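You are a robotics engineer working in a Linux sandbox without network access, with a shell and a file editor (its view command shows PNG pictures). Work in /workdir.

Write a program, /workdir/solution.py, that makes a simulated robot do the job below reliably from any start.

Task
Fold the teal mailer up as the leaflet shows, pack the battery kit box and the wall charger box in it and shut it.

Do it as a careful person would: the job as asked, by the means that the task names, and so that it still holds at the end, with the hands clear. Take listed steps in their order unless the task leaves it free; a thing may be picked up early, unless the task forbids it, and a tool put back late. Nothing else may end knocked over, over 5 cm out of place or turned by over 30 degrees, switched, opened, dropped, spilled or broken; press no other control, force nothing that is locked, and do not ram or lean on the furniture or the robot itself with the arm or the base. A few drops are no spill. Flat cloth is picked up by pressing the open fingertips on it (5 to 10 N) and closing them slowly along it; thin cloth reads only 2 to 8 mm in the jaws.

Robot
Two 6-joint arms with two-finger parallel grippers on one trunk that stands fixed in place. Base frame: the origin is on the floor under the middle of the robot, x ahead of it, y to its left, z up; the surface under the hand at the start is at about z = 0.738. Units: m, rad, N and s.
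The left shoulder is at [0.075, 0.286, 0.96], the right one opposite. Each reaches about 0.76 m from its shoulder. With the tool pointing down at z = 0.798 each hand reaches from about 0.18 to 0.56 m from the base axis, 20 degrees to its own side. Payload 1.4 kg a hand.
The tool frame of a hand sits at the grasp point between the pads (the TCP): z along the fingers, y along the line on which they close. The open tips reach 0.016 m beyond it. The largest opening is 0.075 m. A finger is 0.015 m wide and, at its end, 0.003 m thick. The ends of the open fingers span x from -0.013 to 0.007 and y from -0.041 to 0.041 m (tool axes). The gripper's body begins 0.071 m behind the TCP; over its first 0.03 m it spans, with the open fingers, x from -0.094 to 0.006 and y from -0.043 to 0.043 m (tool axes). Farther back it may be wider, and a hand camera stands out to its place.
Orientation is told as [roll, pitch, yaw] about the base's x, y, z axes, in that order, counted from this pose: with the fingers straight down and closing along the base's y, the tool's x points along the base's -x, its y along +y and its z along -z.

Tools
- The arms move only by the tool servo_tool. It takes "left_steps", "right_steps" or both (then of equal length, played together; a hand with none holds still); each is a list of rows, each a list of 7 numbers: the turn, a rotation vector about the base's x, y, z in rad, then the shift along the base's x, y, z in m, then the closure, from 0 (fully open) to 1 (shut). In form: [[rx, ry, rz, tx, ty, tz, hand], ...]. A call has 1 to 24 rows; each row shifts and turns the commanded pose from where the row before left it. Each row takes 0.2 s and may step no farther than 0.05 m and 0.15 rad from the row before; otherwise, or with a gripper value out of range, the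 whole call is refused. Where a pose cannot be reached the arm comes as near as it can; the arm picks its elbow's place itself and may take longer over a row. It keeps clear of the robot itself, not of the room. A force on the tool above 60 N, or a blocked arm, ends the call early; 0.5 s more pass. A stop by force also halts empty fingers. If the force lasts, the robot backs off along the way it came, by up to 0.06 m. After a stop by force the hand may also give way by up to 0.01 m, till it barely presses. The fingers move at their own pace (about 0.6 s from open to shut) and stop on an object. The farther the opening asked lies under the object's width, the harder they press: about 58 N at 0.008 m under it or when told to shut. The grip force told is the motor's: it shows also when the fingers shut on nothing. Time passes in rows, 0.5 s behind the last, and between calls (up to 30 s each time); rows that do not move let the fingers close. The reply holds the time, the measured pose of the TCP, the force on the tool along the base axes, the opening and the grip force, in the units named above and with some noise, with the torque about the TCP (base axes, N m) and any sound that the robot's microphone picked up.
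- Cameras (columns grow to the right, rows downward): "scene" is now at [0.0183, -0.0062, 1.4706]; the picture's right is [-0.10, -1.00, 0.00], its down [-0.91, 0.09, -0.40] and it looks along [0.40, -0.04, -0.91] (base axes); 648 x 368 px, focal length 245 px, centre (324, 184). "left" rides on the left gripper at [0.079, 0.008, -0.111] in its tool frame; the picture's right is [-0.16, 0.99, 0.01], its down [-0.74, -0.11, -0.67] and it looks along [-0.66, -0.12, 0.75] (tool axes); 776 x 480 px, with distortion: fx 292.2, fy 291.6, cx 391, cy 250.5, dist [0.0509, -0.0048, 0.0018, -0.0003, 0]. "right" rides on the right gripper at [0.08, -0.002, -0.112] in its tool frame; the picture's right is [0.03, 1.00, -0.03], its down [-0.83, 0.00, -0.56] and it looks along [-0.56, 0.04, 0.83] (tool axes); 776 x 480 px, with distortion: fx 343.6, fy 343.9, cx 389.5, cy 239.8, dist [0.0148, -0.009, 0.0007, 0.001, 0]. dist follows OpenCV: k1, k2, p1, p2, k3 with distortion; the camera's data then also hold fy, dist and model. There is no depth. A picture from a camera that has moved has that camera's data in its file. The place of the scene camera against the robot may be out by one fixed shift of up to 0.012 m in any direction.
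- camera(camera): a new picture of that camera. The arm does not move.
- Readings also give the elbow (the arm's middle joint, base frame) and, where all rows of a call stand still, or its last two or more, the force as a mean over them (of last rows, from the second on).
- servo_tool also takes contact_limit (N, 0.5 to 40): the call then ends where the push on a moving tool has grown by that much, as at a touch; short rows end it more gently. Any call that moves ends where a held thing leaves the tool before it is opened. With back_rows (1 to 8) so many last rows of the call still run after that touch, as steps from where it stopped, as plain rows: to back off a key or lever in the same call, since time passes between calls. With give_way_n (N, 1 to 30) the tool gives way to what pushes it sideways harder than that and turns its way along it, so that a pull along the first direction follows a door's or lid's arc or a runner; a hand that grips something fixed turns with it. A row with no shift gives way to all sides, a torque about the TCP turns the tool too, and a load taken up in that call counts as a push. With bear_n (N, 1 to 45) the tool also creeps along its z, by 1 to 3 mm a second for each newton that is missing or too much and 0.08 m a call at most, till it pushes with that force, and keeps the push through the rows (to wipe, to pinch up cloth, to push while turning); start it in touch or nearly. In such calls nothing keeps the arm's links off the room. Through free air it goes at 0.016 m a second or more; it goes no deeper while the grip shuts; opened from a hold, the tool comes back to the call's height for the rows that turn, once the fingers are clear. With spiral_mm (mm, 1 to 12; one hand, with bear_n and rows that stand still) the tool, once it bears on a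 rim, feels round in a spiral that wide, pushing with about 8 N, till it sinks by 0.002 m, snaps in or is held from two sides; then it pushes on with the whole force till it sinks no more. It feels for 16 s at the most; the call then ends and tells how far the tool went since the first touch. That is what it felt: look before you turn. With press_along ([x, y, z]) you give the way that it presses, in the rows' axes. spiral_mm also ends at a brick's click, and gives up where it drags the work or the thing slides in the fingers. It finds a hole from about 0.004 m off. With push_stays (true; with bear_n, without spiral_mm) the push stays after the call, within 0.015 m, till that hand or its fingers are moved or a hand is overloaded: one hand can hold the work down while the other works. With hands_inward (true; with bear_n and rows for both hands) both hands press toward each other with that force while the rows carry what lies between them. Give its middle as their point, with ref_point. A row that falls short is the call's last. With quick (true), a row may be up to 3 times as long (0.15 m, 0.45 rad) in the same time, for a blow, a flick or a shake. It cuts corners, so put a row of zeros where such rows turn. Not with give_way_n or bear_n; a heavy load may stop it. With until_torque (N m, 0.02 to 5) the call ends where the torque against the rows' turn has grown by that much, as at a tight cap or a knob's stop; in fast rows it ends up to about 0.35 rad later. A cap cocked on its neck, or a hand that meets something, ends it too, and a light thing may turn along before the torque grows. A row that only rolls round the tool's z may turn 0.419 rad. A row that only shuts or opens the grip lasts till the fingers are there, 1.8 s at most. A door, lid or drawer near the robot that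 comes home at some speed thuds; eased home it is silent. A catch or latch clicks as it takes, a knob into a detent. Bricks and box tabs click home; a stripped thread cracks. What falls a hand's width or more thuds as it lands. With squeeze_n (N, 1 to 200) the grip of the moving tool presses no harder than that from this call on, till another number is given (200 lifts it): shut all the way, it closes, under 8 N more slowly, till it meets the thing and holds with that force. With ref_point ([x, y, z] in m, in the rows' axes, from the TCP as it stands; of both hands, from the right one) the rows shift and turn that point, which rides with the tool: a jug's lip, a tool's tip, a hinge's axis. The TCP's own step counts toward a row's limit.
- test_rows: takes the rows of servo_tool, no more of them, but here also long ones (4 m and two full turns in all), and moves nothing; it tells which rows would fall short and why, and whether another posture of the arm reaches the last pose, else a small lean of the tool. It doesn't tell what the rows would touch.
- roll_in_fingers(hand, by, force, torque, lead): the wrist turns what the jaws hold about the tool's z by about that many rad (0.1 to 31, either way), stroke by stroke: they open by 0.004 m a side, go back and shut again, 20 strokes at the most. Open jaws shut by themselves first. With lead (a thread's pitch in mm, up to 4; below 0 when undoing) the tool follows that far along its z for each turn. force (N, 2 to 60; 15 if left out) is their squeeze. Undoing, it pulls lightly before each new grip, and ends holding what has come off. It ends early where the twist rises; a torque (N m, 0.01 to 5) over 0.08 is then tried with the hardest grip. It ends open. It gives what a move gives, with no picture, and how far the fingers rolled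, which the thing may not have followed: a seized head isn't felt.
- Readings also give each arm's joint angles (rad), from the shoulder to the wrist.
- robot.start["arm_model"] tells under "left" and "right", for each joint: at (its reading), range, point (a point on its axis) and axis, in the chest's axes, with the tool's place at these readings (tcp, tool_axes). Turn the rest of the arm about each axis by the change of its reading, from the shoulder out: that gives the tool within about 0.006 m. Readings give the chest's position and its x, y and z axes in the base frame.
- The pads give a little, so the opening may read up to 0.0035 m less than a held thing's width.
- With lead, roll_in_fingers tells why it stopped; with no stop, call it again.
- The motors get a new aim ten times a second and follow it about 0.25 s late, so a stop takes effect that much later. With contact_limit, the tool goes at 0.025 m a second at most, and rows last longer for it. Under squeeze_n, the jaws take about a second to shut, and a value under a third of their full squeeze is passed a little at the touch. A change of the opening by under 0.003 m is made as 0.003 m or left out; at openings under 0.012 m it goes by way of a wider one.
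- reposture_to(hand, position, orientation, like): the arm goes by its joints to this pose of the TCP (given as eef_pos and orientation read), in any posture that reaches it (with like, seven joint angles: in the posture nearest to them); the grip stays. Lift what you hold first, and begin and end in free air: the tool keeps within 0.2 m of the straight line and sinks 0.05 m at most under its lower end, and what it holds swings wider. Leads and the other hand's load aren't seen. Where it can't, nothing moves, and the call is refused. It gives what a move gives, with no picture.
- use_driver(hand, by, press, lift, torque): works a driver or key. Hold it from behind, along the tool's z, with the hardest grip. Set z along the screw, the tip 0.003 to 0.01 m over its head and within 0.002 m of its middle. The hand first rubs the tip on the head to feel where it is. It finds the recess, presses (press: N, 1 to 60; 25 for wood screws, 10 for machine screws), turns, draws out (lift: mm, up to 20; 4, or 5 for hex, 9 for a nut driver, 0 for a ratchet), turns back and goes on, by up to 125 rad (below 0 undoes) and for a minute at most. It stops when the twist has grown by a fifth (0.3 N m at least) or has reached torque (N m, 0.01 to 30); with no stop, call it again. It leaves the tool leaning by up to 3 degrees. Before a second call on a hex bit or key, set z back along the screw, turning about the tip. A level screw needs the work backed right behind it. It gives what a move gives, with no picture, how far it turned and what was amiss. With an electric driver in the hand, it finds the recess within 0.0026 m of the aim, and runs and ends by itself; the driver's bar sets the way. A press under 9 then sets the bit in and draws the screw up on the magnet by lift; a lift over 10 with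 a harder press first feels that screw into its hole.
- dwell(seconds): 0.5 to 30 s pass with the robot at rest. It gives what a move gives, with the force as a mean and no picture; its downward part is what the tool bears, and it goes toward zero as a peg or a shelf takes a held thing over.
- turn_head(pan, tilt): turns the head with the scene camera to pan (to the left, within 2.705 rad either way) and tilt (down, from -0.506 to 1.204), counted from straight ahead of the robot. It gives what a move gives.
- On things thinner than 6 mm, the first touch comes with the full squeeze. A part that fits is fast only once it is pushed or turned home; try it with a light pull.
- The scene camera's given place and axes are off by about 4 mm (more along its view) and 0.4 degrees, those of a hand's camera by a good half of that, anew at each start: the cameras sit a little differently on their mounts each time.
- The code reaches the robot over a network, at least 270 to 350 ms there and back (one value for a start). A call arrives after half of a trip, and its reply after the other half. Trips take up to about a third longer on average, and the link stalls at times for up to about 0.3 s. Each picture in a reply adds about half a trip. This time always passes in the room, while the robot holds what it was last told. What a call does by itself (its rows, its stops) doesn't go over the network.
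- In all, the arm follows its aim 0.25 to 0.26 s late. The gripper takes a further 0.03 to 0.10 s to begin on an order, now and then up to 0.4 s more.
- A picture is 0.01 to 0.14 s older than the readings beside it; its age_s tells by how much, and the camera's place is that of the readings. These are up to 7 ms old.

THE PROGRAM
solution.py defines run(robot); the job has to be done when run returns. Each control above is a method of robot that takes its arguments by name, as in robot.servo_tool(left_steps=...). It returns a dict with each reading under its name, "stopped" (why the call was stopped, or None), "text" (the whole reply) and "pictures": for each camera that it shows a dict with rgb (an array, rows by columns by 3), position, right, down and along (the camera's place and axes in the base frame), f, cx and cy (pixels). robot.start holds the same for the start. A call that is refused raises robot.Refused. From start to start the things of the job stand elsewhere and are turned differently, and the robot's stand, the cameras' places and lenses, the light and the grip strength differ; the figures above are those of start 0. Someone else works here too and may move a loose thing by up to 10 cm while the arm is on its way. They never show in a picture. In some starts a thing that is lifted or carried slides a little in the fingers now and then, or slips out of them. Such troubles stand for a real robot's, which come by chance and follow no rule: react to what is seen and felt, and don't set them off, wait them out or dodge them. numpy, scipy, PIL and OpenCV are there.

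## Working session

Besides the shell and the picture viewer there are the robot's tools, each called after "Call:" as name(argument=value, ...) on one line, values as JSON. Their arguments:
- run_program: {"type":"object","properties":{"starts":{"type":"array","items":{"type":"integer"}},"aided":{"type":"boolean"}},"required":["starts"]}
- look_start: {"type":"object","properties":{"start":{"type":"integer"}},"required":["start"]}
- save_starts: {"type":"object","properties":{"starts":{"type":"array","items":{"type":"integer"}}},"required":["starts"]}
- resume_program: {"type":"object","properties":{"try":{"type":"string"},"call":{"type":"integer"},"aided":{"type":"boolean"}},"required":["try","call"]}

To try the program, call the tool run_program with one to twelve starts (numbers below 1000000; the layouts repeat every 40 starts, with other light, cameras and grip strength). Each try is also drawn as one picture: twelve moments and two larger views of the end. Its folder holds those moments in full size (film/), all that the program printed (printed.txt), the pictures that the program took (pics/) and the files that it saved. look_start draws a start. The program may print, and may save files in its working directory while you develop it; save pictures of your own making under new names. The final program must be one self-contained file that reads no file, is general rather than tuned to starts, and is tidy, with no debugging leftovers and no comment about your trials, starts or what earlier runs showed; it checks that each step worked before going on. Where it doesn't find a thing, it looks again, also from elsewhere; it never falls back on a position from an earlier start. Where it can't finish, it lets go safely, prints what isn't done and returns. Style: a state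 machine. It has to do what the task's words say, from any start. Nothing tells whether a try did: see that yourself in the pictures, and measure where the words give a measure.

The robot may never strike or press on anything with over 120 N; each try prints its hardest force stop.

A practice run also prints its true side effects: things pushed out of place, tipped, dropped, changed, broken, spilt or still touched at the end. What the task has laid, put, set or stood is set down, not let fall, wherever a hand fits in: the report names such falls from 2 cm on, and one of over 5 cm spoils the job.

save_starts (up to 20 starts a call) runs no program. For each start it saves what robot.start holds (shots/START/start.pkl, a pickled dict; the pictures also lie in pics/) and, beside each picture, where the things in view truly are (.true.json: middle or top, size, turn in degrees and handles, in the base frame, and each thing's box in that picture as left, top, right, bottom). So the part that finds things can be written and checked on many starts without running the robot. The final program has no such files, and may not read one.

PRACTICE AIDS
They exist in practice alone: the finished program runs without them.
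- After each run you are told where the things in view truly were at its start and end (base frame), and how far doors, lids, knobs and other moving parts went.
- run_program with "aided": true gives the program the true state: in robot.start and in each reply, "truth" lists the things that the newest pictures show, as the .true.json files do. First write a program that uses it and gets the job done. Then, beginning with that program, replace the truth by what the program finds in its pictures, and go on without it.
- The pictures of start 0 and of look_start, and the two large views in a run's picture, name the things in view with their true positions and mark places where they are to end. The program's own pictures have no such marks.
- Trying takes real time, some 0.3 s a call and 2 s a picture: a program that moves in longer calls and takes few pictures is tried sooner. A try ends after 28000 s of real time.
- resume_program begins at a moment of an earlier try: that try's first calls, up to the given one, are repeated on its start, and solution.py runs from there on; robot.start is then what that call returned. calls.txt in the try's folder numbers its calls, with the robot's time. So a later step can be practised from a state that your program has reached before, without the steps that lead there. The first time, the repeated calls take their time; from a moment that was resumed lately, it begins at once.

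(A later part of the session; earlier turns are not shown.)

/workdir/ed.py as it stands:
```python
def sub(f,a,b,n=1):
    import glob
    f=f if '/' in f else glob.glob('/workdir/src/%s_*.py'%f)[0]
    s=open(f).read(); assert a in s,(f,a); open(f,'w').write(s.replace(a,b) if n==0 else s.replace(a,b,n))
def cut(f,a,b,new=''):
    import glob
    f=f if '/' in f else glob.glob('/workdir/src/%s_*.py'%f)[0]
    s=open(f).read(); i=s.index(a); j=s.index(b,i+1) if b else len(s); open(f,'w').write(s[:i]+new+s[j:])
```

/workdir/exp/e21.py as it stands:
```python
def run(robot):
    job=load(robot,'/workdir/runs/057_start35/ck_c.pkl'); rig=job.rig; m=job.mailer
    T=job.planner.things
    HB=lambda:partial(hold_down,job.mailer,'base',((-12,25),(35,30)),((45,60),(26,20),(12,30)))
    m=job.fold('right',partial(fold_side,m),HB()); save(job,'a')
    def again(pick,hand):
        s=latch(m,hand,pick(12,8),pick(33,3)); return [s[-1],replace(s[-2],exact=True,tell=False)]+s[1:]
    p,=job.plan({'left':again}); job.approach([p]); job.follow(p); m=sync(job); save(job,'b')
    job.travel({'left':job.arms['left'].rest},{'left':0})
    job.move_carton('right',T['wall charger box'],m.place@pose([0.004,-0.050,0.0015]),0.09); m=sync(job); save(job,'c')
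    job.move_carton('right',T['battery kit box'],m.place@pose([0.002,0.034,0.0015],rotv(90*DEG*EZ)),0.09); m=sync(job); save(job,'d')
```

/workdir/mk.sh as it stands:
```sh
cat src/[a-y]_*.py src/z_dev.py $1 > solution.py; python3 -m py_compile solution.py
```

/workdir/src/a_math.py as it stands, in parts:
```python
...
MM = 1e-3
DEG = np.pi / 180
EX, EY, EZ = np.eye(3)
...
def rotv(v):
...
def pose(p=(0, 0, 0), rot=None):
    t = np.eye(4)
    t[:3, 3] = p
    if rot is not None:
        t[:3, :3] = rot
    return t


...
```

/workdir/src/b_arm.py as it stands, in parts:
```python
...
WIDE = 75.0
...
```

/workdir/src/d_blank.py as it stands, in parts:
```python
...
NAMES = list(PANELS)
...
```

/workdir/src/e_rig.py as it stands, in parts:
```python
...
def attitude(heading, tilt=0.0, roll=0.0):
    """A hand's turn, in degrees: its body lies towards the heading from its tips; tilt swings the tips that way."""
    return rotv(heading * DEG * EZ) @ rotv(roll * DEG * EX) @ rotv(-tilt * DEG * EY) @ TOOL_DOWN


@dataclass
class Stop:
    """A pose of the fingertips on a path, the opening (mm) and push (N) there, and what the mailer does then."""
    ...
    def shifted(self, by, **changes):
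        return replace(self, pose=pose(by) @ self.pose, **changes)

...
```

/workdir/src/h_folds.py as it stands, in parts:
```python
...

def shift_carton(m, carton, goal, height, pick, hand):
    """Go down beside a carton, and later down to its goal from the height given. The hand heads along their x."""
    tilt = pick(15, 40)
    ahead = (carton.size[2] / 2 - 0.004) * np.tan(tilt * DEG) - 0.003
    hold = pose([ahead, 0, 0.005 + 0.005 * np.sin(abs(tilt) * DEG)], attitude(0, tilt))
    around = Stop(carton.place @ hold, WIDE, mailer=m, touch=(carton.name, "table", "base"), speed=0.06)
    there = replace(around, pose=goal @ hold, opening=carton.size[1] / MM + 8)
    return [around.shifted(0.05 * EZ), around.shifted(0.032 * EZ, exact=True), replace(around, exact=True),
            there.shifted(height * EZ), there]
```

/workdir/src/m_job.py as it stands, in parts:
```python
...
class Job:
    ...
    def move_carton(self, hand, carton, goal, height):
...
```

```bash
cd /workdir && python3 - <<'E'
from ed import *
cut('h','def shift_carton',None,'''def shift_carton(m, carton, goal, height, pick, hand):
    """Go down beside a carton, and later down to its goal from the height given. The hand heads along their x."""
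    tilt = pick(15, 40)
    low = max(0.005 + 0.005 * np.sin(abs(tilt) * DEG), carton.size[2] - 0.017)
    hold = pose([0.006 * np.tan(tilt * DEG) - 0.003, 0, low], attitude(0, tilt))
    around = Stop(carton.place @ hold, WIDE, mailer=m, touch=(carton.name, "table"), speed=0.06)
    there = replace(around, pose=goal @ hold, opening=carton.size[1] / MM + 8, touch=(*CARTONS, *NAMES, "table"))
    return [around.shifted(0.05 * EZ), around.shifted(0.032 * EZ, exact=True), replace(around, exact=True),
            there.shifted(height * EZ), there]
''')
sub('d','@dataclass\nclass Carton','CARTONS = ("battery kit box", "wall charger box")\n\n\n@dataclass\nclass Carton')
sub('exp/e21.py',"    job.move_carton('right',T['wall charger box'],m.place@pose([0.004,-0.050","    job.move_carton('right',T['wall charger box'],pose([0.31,-0.40,job.planner.table],rotv(50*DEG*EZ)),0.05)\n    job.move_carton('right',T['wall charger box'],m.place@pose([0.004,-0.038")
sub('exp/e21.py',"pose([0.002,0.034,0.0015],rotv(90*DEG*EZ))","pose([0.004,0.033,0.0015])")
E
sh mk.sh exp/e21.py; python3 dry.py
```

```text
plan r[12,18,32,55] l[-13,33,43,25,4] B0@0 c1.0
plan l[12,33] B-62@0 c0.0
plan r[11] B-505@3 c0.1
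plan r[23] B-344@3 c1.1
plan r[25] B-296@3 c0.2
dry time 140 calls 317
```

Call:
resume_program(try="057_start35", call=246, aided=true)

```text
start 35: the program crashed; ended at 705 s after 53 calls; force stops 0; side effects: none; picture: runs/058_start35/film.png
truly, at the start (base frame, m): teal mailer middle [0.415, 0.032, 0.749], turned -93.0 degrees; battery kit box middle [0.621, -0.221, 0.756], turned -160.0 degrees; teal mailer inside top [0.419, 0.032, 0.75], turned -93.0 degrees; wall charger box middle [0.401, -0.259, 0.761], turned 163.0 degrees; teal mailer right inner wall middle [0.403, -0.186, 0.749], turned to 0.0 degrees (shut 90.0, open 0.0); teal mailer right wall top middle [0.405, -0.148, 0.749], turned to 0.0 degrees (shut 90.0, open 0.0); teal mailer right front ear middle [0.308, -0.097, 0.749], turned to -0.0 degrees (shut 90.0, open 0.0); teal mailer right outer wall middle [0.407, -0.111, 0.749], turned to 0.0 degrees (shut 90.0, open 0.0); yellow cloth middle [0.463, 0.563, 0.766], its own corners [[0.547, 0.576, 0.753], [0.496, 0.514, 0.75], [0.377, 0.542, 0.748], [0.424, 0.676, 0.75]], 29% lying open; teal mailer left inner wall middle [0.428, 0.25, 0.749], turned to 0.0 degrees (shut 90.0, open 0.0); camera module middle [0.485, -0.385, 0.765], turned -106.0 degrees; teal mailer left wall top middle [0.426, 0.213, 0.749], turned to 0.0 degrees (shut 90.0, open 0.0); teal mailer left front ear middle [0.324, 0.173, 0.749], turned to -0.0 degrees (shut 90.0, open 0.0); teal mailer right back ear middle [0.507, -0.108, 0.749], turned to 0.0 degrees (shut 90.0, open 0.0); camera module middle [0.472, -0.432, 0.765], turned -106.0 degrees; teal mailer left outer wall middle [0.424, 0.175, 0.749], turned to 0.0 degrees (shut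 90.0, open 0.0)
truly, at the end (base frame, m): teal mailer middle [0.418, 0.031, 0.749], turned -91.0 degrees; battery kit box middle [0.62, -0.218, 0.756], turned -160.0 degrees; teal mailer inside top [0.422, 0.031, 0.75], turned -91.0 degrees; wall charger box middle [0.314, -0.393, 0.761], turned -129.0 degrees; camera module middle [0.472, -0.432, 0.765], turned -106.0 degrees; lens ring middle [0.455, -0.491, 0.763], turned -106.0 degrees; camera module middle [0.485, -0.385, 0.765], turned -106.0 degrees; vibration motor middle [0.524, -0.449, 0.765], turned -106.0 degrees; sim reader middle [0.509, -0.504, 0.765], turned -106.0 degrees; earpiece middle [0.538, -0.4, 0.765], turned -106.0 degrees; loudspeaker middle [0.493, -0.557, 0.764], turned -106.0 degrees; parts carrier middle [0.527, -0.486, 0.755], turned -106.0 degrees; yellow cloth middle [0.463, 0.563, 0.766], its own corners [[0.547, 0.576, 0.753], [0.496, 0.514, 0.75], [0.377, 0.542, 0.748], [0.424, 0.676, 0.75]], 29% lying open; teal mailer right wall top middle [0.415, -0.121, 0.805], turned to 56.7 degrees (shut 90.0, open 0.0); charging port board middle [0.599, -0.459, 0.764], turned -106.0 degrees; phone battery pack middle [0.581, -0.519, 0.765], turned -106.0 degrees
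truly, parts that move: teal mailer right inner wall turns from 90 (shut) to 0 (open) degrees: 0 at the start, 0 to 80.8 on the way, 49.4 at the end; teal mailer right wall top turns from 90 (shut) to 0 (open) degrees: 0 at the start, -0.3 to 99.4 on the way, 56.7 at the end; teal mailer right front ear turns from 90 (shut) to 0 (open) degrees: -0 at the start, -0 to 90 on the way, 85.4 at the end; teal mailer right outer wall turns from 90 (shut) to 0 (open) degrees: 0 at the start, 0 to 90.4 on the way, 49.9 at the end; teal mailer left inner wall turns from 90 (shut) to 0 (open) degrees: 0 at the start, 0 to 110.3 on the way, 85.1 at the end; teal mailer left wall top turns from 90 (shut) to 0 (open) degrees: 0 at the start, 0 to 95.1 on the way, 94.9 at the end; teal mailer left front ear turns from 90 (shut) to 0 (open) degrees: -0 at the start, -0 to 93 on the way, 89.6 at the end; teal mailer right back ear turns from 90 (shut) to 0 (open) degrees: 0 at the start, 0 to 90 on the way, 87.4 at the end
,18,32,55] l[-13,33,43,25,4] B0@0 c1.0
255 at |r 10.0,-106.8,117.7 e-1.8,2.9,1.3 F0,-1,-2 | F=88 B=88 lFE=90 lBE=90 lO=90 lT=79 lI=100 rBE=89 rO=85 rT=7 rI=10 rW=7 
256 at |r 13.3,-102.6,78.2 e1.4,-5.7,-2.9 F-2,-4,2 w62.3 g0 | rFE=90 rO=90 rT=27 rI=17 
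257 at |r 13.3,-89.0,15.0 e1.3,1.1,-1.9 F-1,-2,2 w38.8 g1 | rT=99 rI=52 
258 at |r 13.1,-94.9,13.7 e1.1,10.1,1.7 F-3,-6,4 w25.9 g54 | rI=64 
259 at |r 13.1,-95.3,13.7 e1.1,9.7,1.7 F-3,-6,4 w25.5 g50 | rT=96 rI=67 
260 at |r 13.2,-97.5,10.7 e1.2,7.5,-0.3 F-9,-5,43 w23.8 g53 | rT=89 rI=76 
261 at |r 13.5,-98.1,10.8 e1.6,7.0,0.8 F-9,-5,44 w22.7 g48 | rT=85 rI=81 
262 at |r 14.4,-101.3,15.2 e2.4,3.7,2.2 F0,1,-2 w43.7 g1 | rO=89 rT=78 
inferred back=89 lid=-3 sync [414.  25. 747.] hd -0.6 tilt 0.0 rFE=86 rO=51 rT=57 rI=50
CHECKPOINT a 267
plan l[12,33] B-62@0 c0.0
   [273] stopped in row 8 (left hand): the held thing left the tool; the commanded pose is now the measured one
cut [('left', array([-1.7,  1. ,  1.9])), ('right', array([-0.1,  0.2, -1.9]))]
274 at |l 6.8,105.9,5.5 e-5.2,0.9,-6.5 F-2,2,2 w8.8 g32 | lI=102 rBE=87 [0.417, 0.031, 0.749] -91.0 t0
275 at |l 5.4,107.7,3.2 e-6.6,2.7,-7.8 F2,-1,41 w8.8 g32 |  
276 at |l 8.1,110.9,3.1 e-3.7,5.8,-6.8 F-1,-2,40 w15.7 g1 | lT=95 lI=85 [0.417, 0.031, 0.752] -91.0 t2
277 at |l 8.9,104.0,12.7 e-3.1,-1.0,-0.3 F-0,-0,-2 w43.7 g0 |  [0.418, 0.031, 0.749] -91.0 t0
inferred sync [414.  26. 747.] hd -0.9 tilt 0.0 
CHECKPOINT b 281
plan r[11] B-505@3 c0.1
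292 grip 14.1 |r -109.1,-448.0,7.0 e0.3,0.5,-1.2 F-2,1,1 w47.6 g14 |  
297 down 14.2 |r -97.7,-428.5,9.1 e0.5,0.8,1.6 F0,0,1 w47.6 g14 |  
plan r[34]M13@4 B-328@3 c8.8
Traceback (most recent call last):
  File "solution.py", line 1528, in run
    job.move_carton('right',T['wall charger box'],m.place@pose([0.004,-0.038,0.0015]),0.09); m=sync(job); save(job,'c')
    ~~~~~~~~~~~~~~~^^^^^^^^^^^^^^^^^^^^^^^^^^^^^^^^^^^^^^^^^^^^^^^^^^^^^^^^^^^^^^^^^^^^^^^^
  File "solution.py", line 1333, in move_carton
    path, = self.plan({hand: partial(shift_carton, self.mailer, carton, goal, height)})
            ~~~~~~~~~^^^^^^^^^^^^^^^^^^^^^^^^^^^^^^^^^^^^^^^^^^^^^^^^^^^^^^^^^^^^^^^^^^
  File "solution.py", line 1279, in plan
    raise Trouble("there is no room for a motion")
<run_path>.Trouble: there is no room for a motion
```

```bash
cd /workdir && ls && wc -l src/*.py && cat src/a_math.py src/b_arm.py
```

```text
__pycache__
dry.py
ed.py
exp
lib.py
mk.sh
mont.py
old
pics
reach.py
runs
shots
solution.py
src
start0
summ.py
tmp
top.py
tune.py
   82 src/a_math.py
  259 src/b_arm.py
  138 src/c_vision.py
  110 src/d_blank.py
  189 src/e_rig.py
  174 src/g_plan.py
  307 src/h_folds.py
  148 src/m_job.py
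  110 src/z_dev.py
 1517 total
import heapq
import re
from dataclasses import dataclass, replace
from functools import lru_cache, partial

import cv2
import numpy as np
from scipy.spatial.distance import cdist
from scipy.spatial.transform import Rotation

HANDS = ("left", "right")
SIDE = {"left": 1, "right": -1}
OTHER = {"left": "right", "right": "left"}
MM = 1e-3
DEG = np.pi / 180
EX, EY, EZ = np.eye(3)


# ---------------------------------------------------------------- geometry

def unit(v):
    v = np.asarray(v, float)
    return v / (np.linalg.norm(v, axis=-1, keepdims=True) + 1e-12)


def cross(a, b):
    a, b = np.asarray(a), np.asarray(b)
    return a[..., [1, 2, 0]] * b[..., [2, 0, 1]] - a[..., [2, 0, 1]] * b[..., [1, 2, 0]]


def rotv(v):
    v = np.asarray(v, float)
    angle = np.sqrt(v @ v)
    if angle < 1e-12:
        return np.eye(3)
    x, y, z = v / angle
    k = np.array([[0, -z, y], [z, 0, -x], [-y, x, 0]])
    return np.eye(3) + np.sin(angle) * k + (1 - np.cos(angle)) * (k @ k)


def logr(rot):
    axis = np.array([rot[2, 1] - rot[1, 2], rot[0, 2] - rot[2, 0], rot[1, 0] - rot[0, 1]]) / 2
    sine, cosine = np.sqrt(axis @ axis), (rot.trace() - 1) / 2
    if cosine < -0.9:
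        return Rotation.from_matrix(rot).as_rotvec()
    return axis * (np.arctan2(sine, cosine) / sine if sine > 1e-9 else 1.0)


def turn_about(axis, a, b):
    """The angle about the axis that leads from direction a to direction b."""
    return np.arctan2(cross(a, b) @ axis, a @ b - (a @ axis) * (b @ axis))


def pose(p=(0, 0, 0), rot=None):
    t = np.eye(4)
    t[:3, 3] = p
    if rot is not None:
        t[:3, :3] = rot
    return t


def inv(t):
    return pose(-t[:3, :3].T @ t[:3, 3], t[:3, :3].T)


def apply(t, points):
    return np.asarray(points, float) @ t[:3, :3].T + t[:3, 3]


def gap(a, b):
    """Shift and turn that lead from pose a to pose b."""
    return b[:3, 3] - a[:3, 3], logr(b[:3, :3] @ a[:3, :3].T)


def blend(a, b, u):
    shift, turn = gap(a, b)
    return pose(a[:3, 3] + u * shift, rotv(u * turn) @ a[:3, :3])


def wrap(angle, period=2 * np.pi):
    return (angle + period / 2) % period - period / 2


# ---------------------------------------------------------------- arms

JOINTS = [0, 1, 3, 4, 5, 6]
TOOL_DOWN = np.diag([-1.0, 1.0, -1.0])
TIP = pose([0, 0, 0.016])
WIDE = 75.0
EASY = np.array([0.16, 0.16, 0.43, 0.16, 0.3, 0.16])
STIFFNESS = np.array([80.0, 80, 80, 10, 10, 10])

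# An arm's errors: joint zeros, base pose, sag under load, link lengths, play, camera mount.
ZERO, BASE, SAG, LENGTH, PLAY, MOUNT = (slice(0, 6), slice(6, 12), slice(12, 18), slice(18, 21),
                                        slice(21, 27), slice(27, 33))
ERROR_MEAN = np.r_[np.zeros(12), 0, 0.001, 0.0005, 0.007, 0.007, 0.005, np.zeros(3), np.full(6, -0.0015),
                   np.zeros(6)]
ERROR_SPREAD = np.r_[0.02, 0.02, 0.02, 0.05, 0.04, 0.04, np.full(3, 0.012), np.full(3, 0.015),
                     1e-6, 0.001, 0.002, 0.005, 0.005, 0.005, np.full(3, 0.005), np.full(6, 0.0012),
                     0.002, 0.002, 0.003, np.full(3, 0.004)]


def finger_balls():
    """Balls (x, y, z, radius) that fill one shut finger, in the fingertip's frame."""
    balls = []
    for depth in (1, 4, 7, 11, 16, 22, 29, 37, 46, 56, 67, 78):
        thick = np.interp(depth, [0, 20, 50, 70], [2, 7.5, 21, 29])
        back = np.interp(depth, [0, 51, 62, 70], [-7, -50, -68, -92])
        radius = min(thick / 2, 6)
        for x in np.linspace(6 - radius, back + radius, 3 + depth // 12):
            balls += [(x, y, -depth, radius) for y in {radius, thick - radius}]
    return np.array(balls) * MM


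FINGER = finger_balls()
PALM = np.array([(x, y, -97, 11) for x in np.linspace(-83, -5, 5) for y in np.linspace(-37, 37, 5)]
                + [(-44, 0, z, 30) for z in range(-125, -190, -15)] + [(-80, 0, -114, 17)]) * MM
DECK = np.array([[-0.2, -0.45, 0.795], [0.15, 0.45, 0.855]])


def fingers(opening):
    finger = FINGER + [0, opening / 2 * MM, 0, 0]
    return np.vstack([finger, finger * [1, -1, 1, 1]])


def carry(t, balls):
    return np.c_[apply(t, balls[:, :3]), balls[:, 3]]


def ball_gap(a, b):
    return (cdist(a[:, :3], b[:, :3]) - a[:, 3:] - b[:, 3]).min()


def block_gap(balls, low, high):
    outside = np.maximum(low - balls[:, :3], balls[:, :3] - high)
    return (np.linalg.norm(np.maximum(outside, 0), axis=1) + np.minimum(outside.max(1), 0) - balls[:, 3]).min()


def deck_gap(balls):
    return block_gap(balls, *DECK)


def read_pose(reply, hand):
    turn = Rotation.from_euler("xyz", reply[hand + "_orientation"]).as_matrix()
    return pose(reply[hand + "_eef_pos"], turn @ TOOL_DOWN)


class Arm:
    """Kinematics of one arm, what is known of its errors, and how its soft joints trail their aim."""

    def __init__(self, start, hand):
        model = start["arm_model"][hand]
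        self.hand = hand
        chest = np.round(start["chest position"], 3)
        self.q0 = np.array(model["at"])[JOINTS]
        self.points = np.array(model["point"])[JOINTS] + chest
        self.axes = unit(np.array(model["axis"])[JOINTS])
        self.low, self.high = np.array(model["range"])[JOINTS].T
        self.tcp0 = pose(model["tcp"] + chest, Rotation.from_matrix(np.array(model["tool_axes"]).T).as_matrix())
        self.mount = inv(read_pose(start, hand)) @ picture_pose(start["pictures"][hand])
        self.errors = ERROR_MEAN.copy()
        self.sightings = []
        self.q = self.q0.copy()
        self.goal_q = self.q0.copy()
        self.aim_q = self.q0.copy()
        self.aim = self.tcp0.copy()
        self.aim_known = True
        self.way = np.zeros(6)
        self.trim = np.zeros(6)
        self.push = np.zeros(3)
        self.push_at = np.zeros(3)
        self.opening = WIDE
        self.cargo = None
        # The lag of each joint is linear in (1, load, way, way * |load|).
        self.lag = np.zeros((6, 4))
        self.lag[:, 2] = [0.006, 0.008, 0.008, 0.018, 0.014, 0.012]
        self.lag[1:3, 3] = 0.0013
        spread = [[0.004, 1e-6, 0.004, 1e-6]] + [[0.004, 0.001, 0.004, 0.0007]] * 2 + [[0.005, 0.01, 0.007, 0.01]] * 3
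        self.lag_cov = np.array([np.diag(s) ** 2 for s in spread])
        self.take(start)
        aside = pose([0.27, SIDE[hand] * 0.5, 0.96], attitude(SIDE[hand] * 20, 10))
        self.rest = self.reach(aside)[0]

    def take(self, reply):
        rough = np.array(reply[self.hand + "_joint angles"])[JOINTS]
        tcp, jac = self.jacobian(rough)
        shift, turn = gap(tcp, read_pose(reply, self.hand))
        weight = np.r_[np.full(3, 1 / 0.0001), np.full(3, 1 / 0.0005)]
        rows = np.vstack([jac * weight[:, None], np.eye(6) / 0.001])
        self.q = rough + np.linalg.lstsq(rows, np.r_[np.r_[shift, turn] * weight, np.zeros(6)], rcond=None)[0]
        self.force = np.array(reply.get(self.hand + "_mean force", reply[self.hand + "_force"]))
        self.width = reply[self.hand + "_width"]

    def chain(self, q):
        rot, shift = np.eye(3), np.zeros(3)
        points, axes = np.zeros((6, 3)), np.zeros((6, 3))
        for j in range(6):
            points[j], axes[j] = rot @ self.points[j] + shift, rot @ self.axes[j]
            rot = rot @ rotv(self.axes[j] * (q[j] - self.q0[j]))
            shift = points[j] - rot @ self.points[j]
        return pose(shift, rot) @ self.tcp0, points, axes

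    def jacobian(self, q):
        tcp, points, axes = self.chain(q)
        return tcp, np.vstack([cross(axes, tcp[:3, 3] - points).T, axes.T])

    def load(self, q, push=(0, 0, 0)):
        """The torque at each joint of the arm's own weight and of a push with the fingertips."""
        tcp, p, axes = self.chain(q)
        mass = np.array([0, 1.5, 1.0, 0.45, 0.4, 0.75])
        centre = np.array([p[0], (p[1] + p[2]) / 2, (p[2] + p[3]) / 2, p[4], p[5], apply(tcp, [-0.035, 0, -0.09])])
        moment = np.cumsum((mass[:, None] * centre)[::-1], 0)[::-1] - np.cumsum(mass[::-1])[::-1, None] * p
        weight = 9.81 * (moment[:, 0] * axes[:, 1] - moment[:, 1] * axes[:, 0])
        return weight - cross(axes, apply(tcp @ TIP, self.push_at) - p) @ push

    def true_tcp(self, q, way, errors=None, load=None):
        e = self.errors if errors is None else errors
        load = self.load(q, self.push) if load is None else load
        tcp, p, _ = self.chain(q + e[ZERO] + e[SAG] * load + e[PLAY] * way)
        tcp[:3, 3] += e[LENGTH] @ (p[[2, 3, 5]] - p[[1, 2, 3]]) - self.points[0]
        return pose(self.points[0] + e[BASE][:3], rotv(e[BASE][3:])) @ tcp

    def true_camera(self, q, way, errors=None, load=None):
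        e = self.errors if errors is None else errors
        return self.true_tcp(q, way, e, load) @ self.mount @ pose(e[MOUNT][:3], rotv(e[MOUNT][3:]))

    @property
    def tip(self):
        return self.true_tcp(self.q, self.way) @ TIP

    @property
    def goal(self):
        return self.true_tcp(self.goal_q, self.way) @ TIP

    def hand_balls(self, opening):
        """Balls that fill the gripper and its camera, in the fingertips' frame."""
        case = self.mount[:3, 3] - TIP[:3, 3] - 0.011 * self.mount[:3, 2]
        stalk = np.linspace([*case, 0.006], [-0.02, 0, case[2], 0.006], 9)
        return np.vstack([fingers(opening), PALM, stalk, [(*case, 0.017)]])

    def balls(self, q, opening, push=None, at=(0, 0, 0)):
        """Balls that fill the arm from the elbow on; with a push, where the robot takes its aim for that to lie."""
        tcp, p, axes = self.chain(q + (self.errors[ZERO] if push is None else self.lead(q, push, at)))
        wrist = unit(p[4] - p[5] + 0.0353 * tcp[:3, 2])
        links = [(*(p[4] + u * wrist), 0.032) for u in (0.012, 0.036)]
        links += [(*(p[3] + u * axes[3]), 0.034) for u in (-0.012, 0.012)] + [(*(p[3] + p[4]) / 2, 0.03)]
        links = np.vstack([links, np.linspace([*p[2], 0.06], [*p[3], 0.03], 9)[:-1]])
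        true = self.true_tcp(q, self.way) if push is None else tcp
        return np.vstack([carry(true @ TIP, self.hand_balls(opening)), carry(true @ inv(tcp), links)])

    def solve(self, target, q, forward=None, margin=0.05):
        """Joint angles near q that bring the fingertips to the target, and by how much they miss it."""
        forward = forward or (lambda q: self.true_tcp(q, self.way) @ TIP)
        last = np.inf
        for k in range(25):
            shift, turn = gap(forward(q), target)
            miss = np.r_[shift, 0.2 * turn]
            if miss @ miss < 1e-9 or (k > 5 and abs(miss @ miss - last) < 0.02 * last):
                break
            last = miss @ miss
            jac = self.jacobian(q)[1] * np.r_[1, 1, 1, 0.2, 0.2, 0.2][:, None]
            step = jac.T @ np.linalg.solve(jac @ jac.T + 2e-5 * np.eye(6), miss)
            q = np.clip(q + step * min(1, 0.4 / np.abs(step).max()), self.low + margin, self.high - margin)
        return q, np.sqrt(miss @ miss)

    def ideal_joints(self, target):
        """The joint angles of a faultless arm without stops for a pose of the fingertips, and how far it falls short."""
        q, p, axes = self.q0.copy(), self.points, self.axes
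        centre = p[5] + axes[5] * ((p[4] - p[5]) @ axes[5])
        upper, fore, short = np.linalg.norm([p[2] - p[1], p[3] - p[2], centre - p[3]], axis=1)
        moved = target @ inv(self.tcp0 @ TIP)
        turns = [turn_about(axes[0], centre - p[0], apply(moved, centre) - p[0])]
        back = rotv(-turns[0] * axes[0])
        wrist, rot = p[0] + back @ (apply(moved, centre) - p[0]), back @ moved[:3, :3]
        along = rot @ self.tcp0[:3, 2]
        span = wrist - short * unit(along - (along @ axes[1]) * axes[1]) - p[1]
        bend = np.arccos(np.clip((span @ span - upper ** 2 - fore ** 2) / (2 * upper * fore), -0.99, 0.99))
        elbow = bend - turn_about(axes[2], p[2] - p[1], p[3] - p[2])
        turns += [turn_about(axes[1], p[2] - p[1] + rotv(elbow * axes[2]) @ (p[3] - p[2]), span), elbow]
        done = rotv(turns[1] * axes[1]) @ rotv(elbow * axes[2])
        for j, was, wanted in ((3, cross(axes[1], self.tcp0[:3, 2]), cross(axes[1], along)), (4, self.tcp0[:3, 2], along),
                               (5, self.tcp0[:3, 0], rot @ self.tcp0[:3, 0])):
            turns.append(turn_about(axes[j], was, done.T @ wanted))
            done = done @ rotv(turns[j] * axes[j])
        middle = (self.low + self.high) / 2
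        return middle + wrap(q + turns - middle), max(0, np.linalg.norm(span) - 0.995 * (upper + fore))

    def reach(self, target):
        """Joint angles for a true pose of the fingertips, and how far (about in m) it lies outside easy reach."""
        q = self.ideal_joints(target)[0]
        error = inv(self.true_tcp(q - self.errors[ZERO], self.way) @ TIP) @ self.chain(q)[0] @ TIP
        q, short = self.ideal_joints(target @ error)
        q -= self.errors[ZERO]
        return q, short + 0.05 * (EASY - np.minimum(q - self.low, self.high - q)).max()

    def solve_read(self, target, q):
        return self.solve(target, q, lambda q: self.chain(q)[0], -0.05)[0]

    def lag_terms(self, q):
        load = self.load(q)
        return np.c_[np.ones(6), load, self.way, self.way * np.abs(load)]

    def lead(self, q, push, at=(0, 0, 0)):
        tcp, points, axes = self.chain(q)
        return cross(axes, apply(tcp @ TIP, at) - points) @ push / STIFFNESS

    def row_to(self, q):
        """The aim and opening for a servo row; the aim leads the joints by their lag, so that they come to rest at q."""
        self.way = np.clip(self.way + (q - self.goal_q) / 0.003, -1, 1)
        self.goal_q = q
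        lead = (self.lag_terms(q) * self.lag).sum(1) + self.trim + self.lead(q, self.push, self.push_at)
        self.aim_q = np.clip(q + lead, self.low + 0.01, self.high - 0.01)
        return self.chain(self.aim_q)[0], self.opening

    def learn_lag(self):
        terms = self.lag_terms(self.q)
        for j in np.flatnonzero(np.abs(self.way) > 0.99):
            gain = self.lag_cov[j] @ terms[j]
            gain /= terms[j] @ gain + 0.004 ** 2
            self.lag[j] += gain * np.clip(self.aim_q[j] - self.q[j] - terms[j] @ self.lag[j], -0.03, 0.03)
            self.lag_cov[j] -= np.outer(gain, terms[j] @ self.lag_cov[j])
            self.lag_cov[j, 0, 0] += 0.0005 ** 2

    def calibrate(self):
        """Fit the arm's errors to the camera poses that its pictures gave."""
        def misfit(errors):
            out = []
            for q, way, load, seen, whiten in self.sightings:
                d = inv(seen) @ self.true_camera(q, way, errors, load)
                out.append(whiten @ np.r_[d[:3, 3], logr(d[:3, :3])])
            return np.array(out)

        for k in range(5):
            now = misfit(self.errors)
            trust = np.repeat(1 / np.sqrt(1 + (now ** 2).mean(1) / (4 if k > 1 else 1e4)), 6)
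            slopes = [(misfit(self.errors + 1e-3 * step) - now).ravel() / 1e-3 for step in np.diag(ERROR_SPREAD)]
            rows = np.vstack([np.array(slopes).T * trust[:, None], np.eye(len(ERROR_MEAN))])
            wanted = np.r_[-now.ravel() * trust, (ERROR_MEAN - self.errors) / ERROR_SPREAD]
            self.errors = self.errors + ERROR_SPREAD * np.linalg.lstsq(rows, wanted, rcond=None)[0]
        return np.sqrt((misfit(self.errors) ** 2).mean(1))
```

```bash
cd /workdir && cat src/d_blank.py src/e_rig.py
```

```text
# ---------------------------------------------------------------- the mailer

def mailer_panels():
    """Name: parent, a point of the crease, the way out from it and the outline, all on the flat blank in mm."""
    def strip(x0, x1, y):
        return [(x0, -y), (x1, -y), (x1, y), (x0, y)]

    flap = [(265.4, 90.5), (306, 90.5), (314, 89), (321, 84.5), (326, 78), (327.5, 70)]
    panels = {"base": (None, (0, 0), (1, 0), strip(-66.4, 66.4, 108.4)),
              "front": ("base", (-66.4, 0), (-1, 0), strip(-135.5, -66.4, 104.9)),
              "back": ("base", (66.4, 0), (1, 0), strip(66.4, 135.6, 104.9)),
              "lid": ("back", (135.6, 0), (1, 0), strip(135.6, 265.4, 97.2)),
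              "flap": ("lid", (265.4, 0), (1, 0), flap + [(x, -y) for x, y in flap[::-1]])}
    ear = [(69, 104.9), (133.3, 104.9), (131, 141), (117.7, 165.7), (73, 165.7), (69, 162)]
    wing = [(138, 97.2), (140, 107), (145, 117), (152, 127), (163, 137), (176, 146.5), (192, 155), (238, 155),
            (257, 97.2)]
    for side, s in SIDE.items():
        for name, parent, x, y, outline in (
                ("front ear", "front", -66.4, 104.9, [(-x, y) for x, y in ear]),
                ("back ear", "back", 66.4, 104.9, ear),
                ("wing", "lid", 135.6, 97.2, wing),
                ("outer", "base", 0, 108.4, [(-67.5, 108.4), (67.5, 108.4), (67.5, 177.3), (-67.5, 177.3)]),
                ("top", side + " outer", 0, 177.3, [(-63.5, 177.3), (63.5, 177.3), (63.2, 184.3), (-63.2, 184.3)]),
                ("inner", side + " top", 0, 184.3, [(-63.2, 184.3), (63.2, 184.3), (60.5, 249), (-60.5, 249)])):
            panels[f"{side} {name}"] = (parent, (x, s * y), (0, s), [(u, s * v) for u, v in outline])
    return panels


class Panel:
    def __init__(self, parent, crease, out, outline):
        self.parent = parent
        self.crease = np.r_[crease, 0] * MM
        self.out = np.r_[out, 0.0]
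        self.axis = cross(self.out, EZ)
        corners = np.c_[outline, np.zeros(len(outline))] * MM
        if cross(corners, np.roll(corners, -1, 0))[:, 2].sum() < 0:
            corners = corners[::-1]
        self.corners = corners
        self.normals = cross(unit(np.roll(corners, -1, 0) - corners), EZ)
        self.sides = np.resize(np.c_[self.normals[:, :2], -(self.normals * corners).sum(1)], (12, 3))


PANELS = {name: Panel(*data) for name, data in mailer_panels().items()}
NAMES = list(PANELS)
SIDES = np.array([panel.sides for panel in PANELS.values()])


class Mailer:
    """The pose of the mailer's base and the angle of each crease in degrees."""

    def __init__(self, place, angles=None):
        self.place = place
        self.angles = dict.fromkeys(NAMES[1:], 0.0) | (angles or {})
        self.frames = {"base": place}
        for name, angle in self.angles.items():
            panel = PANELS[name]
            turn = rotv(angle * DEG * panel.axis)
            self.frames[name] = self.frames[panel.parent] @ pose(panel.crease - turn @ panel.crease, turn)
        self.stack = np.array(list(self.frames.values()))
        self.heading = np.arctan2(-place[0, 1], place[1, 1])
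        self.level = rotv(self.heading * EZ)

    def bent(self, angles, fixed="base"):
        """The mailer with these creases at new angles, while one panel stays where it is."""
        new = Mailer(self.place, self.angles | angles)
        if fixed == "base":
            return new
        return Mailer(self.frames[fixed] @ inv(new.frames[fixed]) @ self.place, new.angles)

    def lying(self):
        """The mailer with its base turned down onto the table about the back wall's crease."""
        return Mailer(pose(self.point("base", 66.4, 0), self.level) @ pose([-66.4 * MM, 0, 0]), self.angles)

    def point(self, name, x, y, z=0.0):
        """Where the point of a panel is now that lies at x, y, z (mm) on the flat blank."""
        return apply(self.frames[name], np.array([x, y, z]) * MM)

    def vector(self, name, x, y, z):
        return self.frames[name][:3, :3] @ [x, y, z]

    def locate(self, points):
        """For each panel and point: how far it lies beyond the outline, and how high over the middle of the card."""
        local = (points - self.stack[:, None, :3, 3]) @ self.stack[:, :3, :3]
        beyond = (SIDES[..., :2] @ local[..., :2].transpose(0, 2, 1) + SIDES[..., 2:]).max(1)
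        return np.maximum(beyond, 0), local[..., 2]

    def gaps(self, balls):
        beyond, height = self.locate(balls[:, :3])
        return np.hypot(beyond, np.maximum(np.abs(height) - HALF_CARD, 0)) - balls[:, 3]


CARTONS = ("battery kit box", "wall charger box")


@dataclass
class Carton:
    """A box to be packed: the pose of the middle of its underside, with x along its length, and its size."""
    name: str
    place: np.ndarray
    size: np.ndarray

    def gap(self, balls):
        return block_gap(carry(inv(self.place), balls), self.size * [-0.5, -0.5, 0], self.size * [0.5, 0.5, 1])

    def balls(self):
        radius = self.size[2] / 2
        x, y = self.size[:2] / 2 - 0.7 * radius
        return carry(self.place, np.array([(u, v, radius, radius) for u in np.linspace(-x, x, 6) for v in (-y, 0, y)]))

# ---------------------------------------------------------------- the robot as a whole

class Trouble(Exception):
    """A step did not work out."""


def attitude(heading, tilt=0.0, roll=0.0):
    """A hand's turn, in degrees: its body lies towards the heading from its tips; tilt swings the tips that way."""
    return rotv(heading * DEG * EZ) @ rotv(roll * DEG * EX) @ rotv(-tilt * DEG * EY) @ TOOL_DOWN


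@dataclass
class Stop:
    """A pose of the fingertips on a path, the opening (mm) and push (N) there, and what the mailer does then."""
    pose: np.ndarray
    opening: float = 0.0
    force: tuple = (0.0, 0.0, 0.0)
    mailer: Mailer = None
    touch: tuple = ()
    clasp: tuple = ()
    speed: float = 0.08
    pause: int = 0
    exact: bool = False
    tell: bool = False
    held: bool = True
    at: tuple = (0.0, 0.0, 0.0)

    def shifted(self, by, **changes):
        return replace(self, pose=pose(by) @ self.pose, **changes)

    def rows_from(self, last):
        shift, turn = gap(last.pose, self.pose)
        return 1 + int(max(np.linalg.norm(shift) / (0.2 * self.speed), np.linalg.norm(turn) / min(0.1, 1.5 * self.speed),
                           np.linalg.norm(np.subtract(self.force, last.force)) / 4,
                           abs(self.opening - last.opening) / 8 * (self.speed < 0.07)))


class Rig:
    """Moves the fingertips to true poses and takes pictures."""

    def __init__(self, robot):
        self.robot = robot
        self.arms = {hand: Arm(robot.start, hand) for hand in HANDS}
        self.scene_fix = np.eye(4)
        self.clicks = 0

    def call(self, name, **arguments):
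        reply = getattr(self.robot, name)(**arguments)
        for arm in self.arms.values():
            arm.take(reply)
        self.clicks += sum(line.count("click") for line in reply["text"].split("\n") if line.startswith("heard"))
        return reply

    def look(self, name):
        view = View(name, self.robot.camera(camera=name)["pictures"][name])
        if name == "scene":
            view.pose = view.pose @ self.scene_fix
        else:
            arm = self.arms[name]
            arm.q = arm.solve_read(view.pose @ inv(arm.mount), arm.q)
            view.pose = arm.true_camera(arm.q, arm.way)
        return view

    def send(self, aims, **options):
        """Send one call's worth of aims. Gives how many are done, and why the call was cut short if it was."""
        rows, ends = {hand: [] for hand in aims}, [0]
        count = len(next(iter(aims.values())))
        for k in range(int(np.ceil(count / np.ceil(count / 22)))):
            gaps = {hand: gap(self.arms[hand].aim, aims[hand][k][0]) for hand in aims}
            pieces = 1 + int(max(max(np.linalg.norm(shift) / 0.048, np.linalg.norm(turn) / 0.145)
                                 for shift, turn in gaps.values()))
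            if k and ends[-1] + pieces > 24:
                break
            ends.append(ends[-1] + pieces)
            for hand, (shift, turn) in gaps.items():
                self.arms[hand].aim, opening = aims[hand][k]
                rows[hand] += [np.r_[turn / pieces, shift / pieces, np.clip(1 - opening / WIDE, 0, 1)].tolist()] * pieces
        reply = self.call("servo_tool", **{hand + "_steps": rows[hand] for hand in aims}, **options)
        why = reply["stopped"] or next((line for line in reply["text"].split("\n") if "out of reach" in line), None)
        if not why:
            return len(ends) - 1, None
        for hand in HANDS if reply["stopped"] else aims:
            self.arms[hand].aim, self.arms[hand].aim_known = read_pose(reply, hand), False
        print("cut", [(h, a.force) for h, a in self.arms.items()])
        row = re.search(r"row (\d+)", why)
        return int(np.searchsorted(ends, int(row[1]) if row else 1)) - 1, why

    def play(self, aims, carrying=False, **options):
        """Go through lists of aims. Card that slips from between the fingers is no reason to stop."""
        slips = 0
        while any(aims.values()):
            done, why = self.send(aims, **options)
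            slips += bool(why)
            if why and (carrying or slips > 8 or "left the tool" not in why):
                raise Trouble(why)
            aims = {hand: rest[done:] for hand, rest in aims.items()}

    def fix_aim(self, hand):
        """After a call that was cut short, tell the robot the hand's aim anew."""
        arm = self.arms[hand]
        turn = Rotation.from_matrix(arm.aim[:3, :3] @ TOOL_DOWN).as_euler("xyz")
        try:
            self.call("reposture_to", hand=hand, position=arm.aim[:3, 3].tolist(), orientation=turn.tolist(),
                      like=np.insert(arm.aim_q, 2, 0).tolist())
            arm.aim_known = True
        except self.robot.Refused as refusal:
            print(refusal)

    def move(self, paths, **options):
        """Lead the fingertips along straight lines through stops; the hands pass their k-th stops together."""
        arms = {hand: self.arms[hand] for hand in paths}
        last = {hand: Stop(arm.goal, arm.opening, arm.push) for hand, arm in arms.items()}
        rows, first = {hand: [] for hand in paths}, {hand: arm.opening for hand, arm in arms.items()}
        for stops in zip(*paths.values()):
            stops = dict(zip(paths, stops))
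            count = max(stops[hand].rows_from(last[hand]) for hand in paths)
            for hand, arm in arms.items():
                a, b = last[hand], stops[hand]
                arm.push_at = b.at
                for u in np.arange(1, count + 1) / count:
                    arm.push = (1 - u) * np.asarray(a.force) + u * np.asarray(b.force)
                    arm.opening = (1 - u) * a.opening + u * b.opening
                    q, miss = arm.solve(blend(a.pose, b.pose, u), arm.goal_q)
                    if miss > 0.004:
                        print("miss", hand, miss, q)
                    rows[hand].append(arm.row_to(q))
                rows[hand] += [arm.row_to(arm.goal_q)] * max(stop.pause for stop in stops.values())
            last = stops
        if any(opening != first[hand] for hand in paths for _, opening in rows[hand]):
            # The fingers answer about a row sooner than the arm.
            for hand in paths:
                aims, openings = zip(*rows[hand])
                rows[hand] = list(zip(aims + aims[-1:], (first[hand],) + openings))
        self.play(rows, **options)

    def settle(self, hands, within=0.0012, tries=3):
        """Trim the aims until the fingertips rest where they should."""
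        for _ in range(tries):
            rows = {}
            for hand in hands:
                arm = self.arms[hand]
                if np.linalg.norm(gap(arm.tip, arm.goal)[0]) > within:
                    goal = arm.goal_q
                    short = goal - arm.q
                    arm.trim += 0.8 * short * (short * arm.way > 0)
                    arm.trim += 0.5 * short * (short * arm.way <= 0)
                    arm.goal_q = goal - short * (np.abs(short) > 0.002)
                    rows[hand] = [arm.row_to(goal)]
            if not rows:
                return
            self.play(rows)

    def press_on(self, hand, within=0.001, tries=4):
        """Push harder until the fingertips have got as far as they should against what resists them."""
        arm = self.arms[hand]
        way = unit(arm.push)
        for _ in range(tries):
            short = gap(arm.tip, arm.goal)[0] @ way
            if short < within:
                return
            stiffness = 1 / (arm.jacobian(arm.goal_q)[1][:3] @ arm.lead(arm.goal_q, way) @ way)
            self.move({hand: [Stop(arm.goal, arm.opening, arm.push + min(3.0, 0.3 + stiffness * short) * way)]})

    def open_to(self, hand, opening, **options):
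        if opening != self.arms[hand].opening:
            self.arms[hand].opening = opening
            self.play({hand: [(self.arms[hand].aim, opening)]}, **options)

    def swing(self, routes):
        """Go by the joints through these lists of joint angles, all hands in the same time."""
        ways, lengths = {}, {}
        for hand, route in routes.items():
            arm = self.arms[hand]
            knots = [arm.goal_q, *route]
            ways[hand] = np.vstack([knots[0]] + [np.linspace(a, b, 9)[1:] for a, b in zip(knots, knots[1:])])
            poses = [arm.chain(q)[0] for q in ways[hand]]
            lengths[hand] = np.cumsum([0] + [max(np.linalg.norm(shift) / 0.04, np.linalg.norm(turn) / 0.13, 1e-6)
                                             for shift, turn in map(gap, poses, poses[1:])])
        sizes = np.r_[0.3, np.ones(int(max(length[-1] for length in lengths.values()))), 0.5, 0.2, 0.06]
        rows = {}
        for hand, length in lengths.items():
            arm, rows[hand] = self.arms[hand], []
            for u in np.cumsum(sizes) / sizes.sum() * length[-1]:
                arm.trim *= 0.7
                rows[hand].append(arm.row_to(np.array([np.interp(u, length, joint) for joint in ways[hand].T])))
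        self.play(rows)
        for hand in routes:
            self.arms[hand].learn_lag()
```

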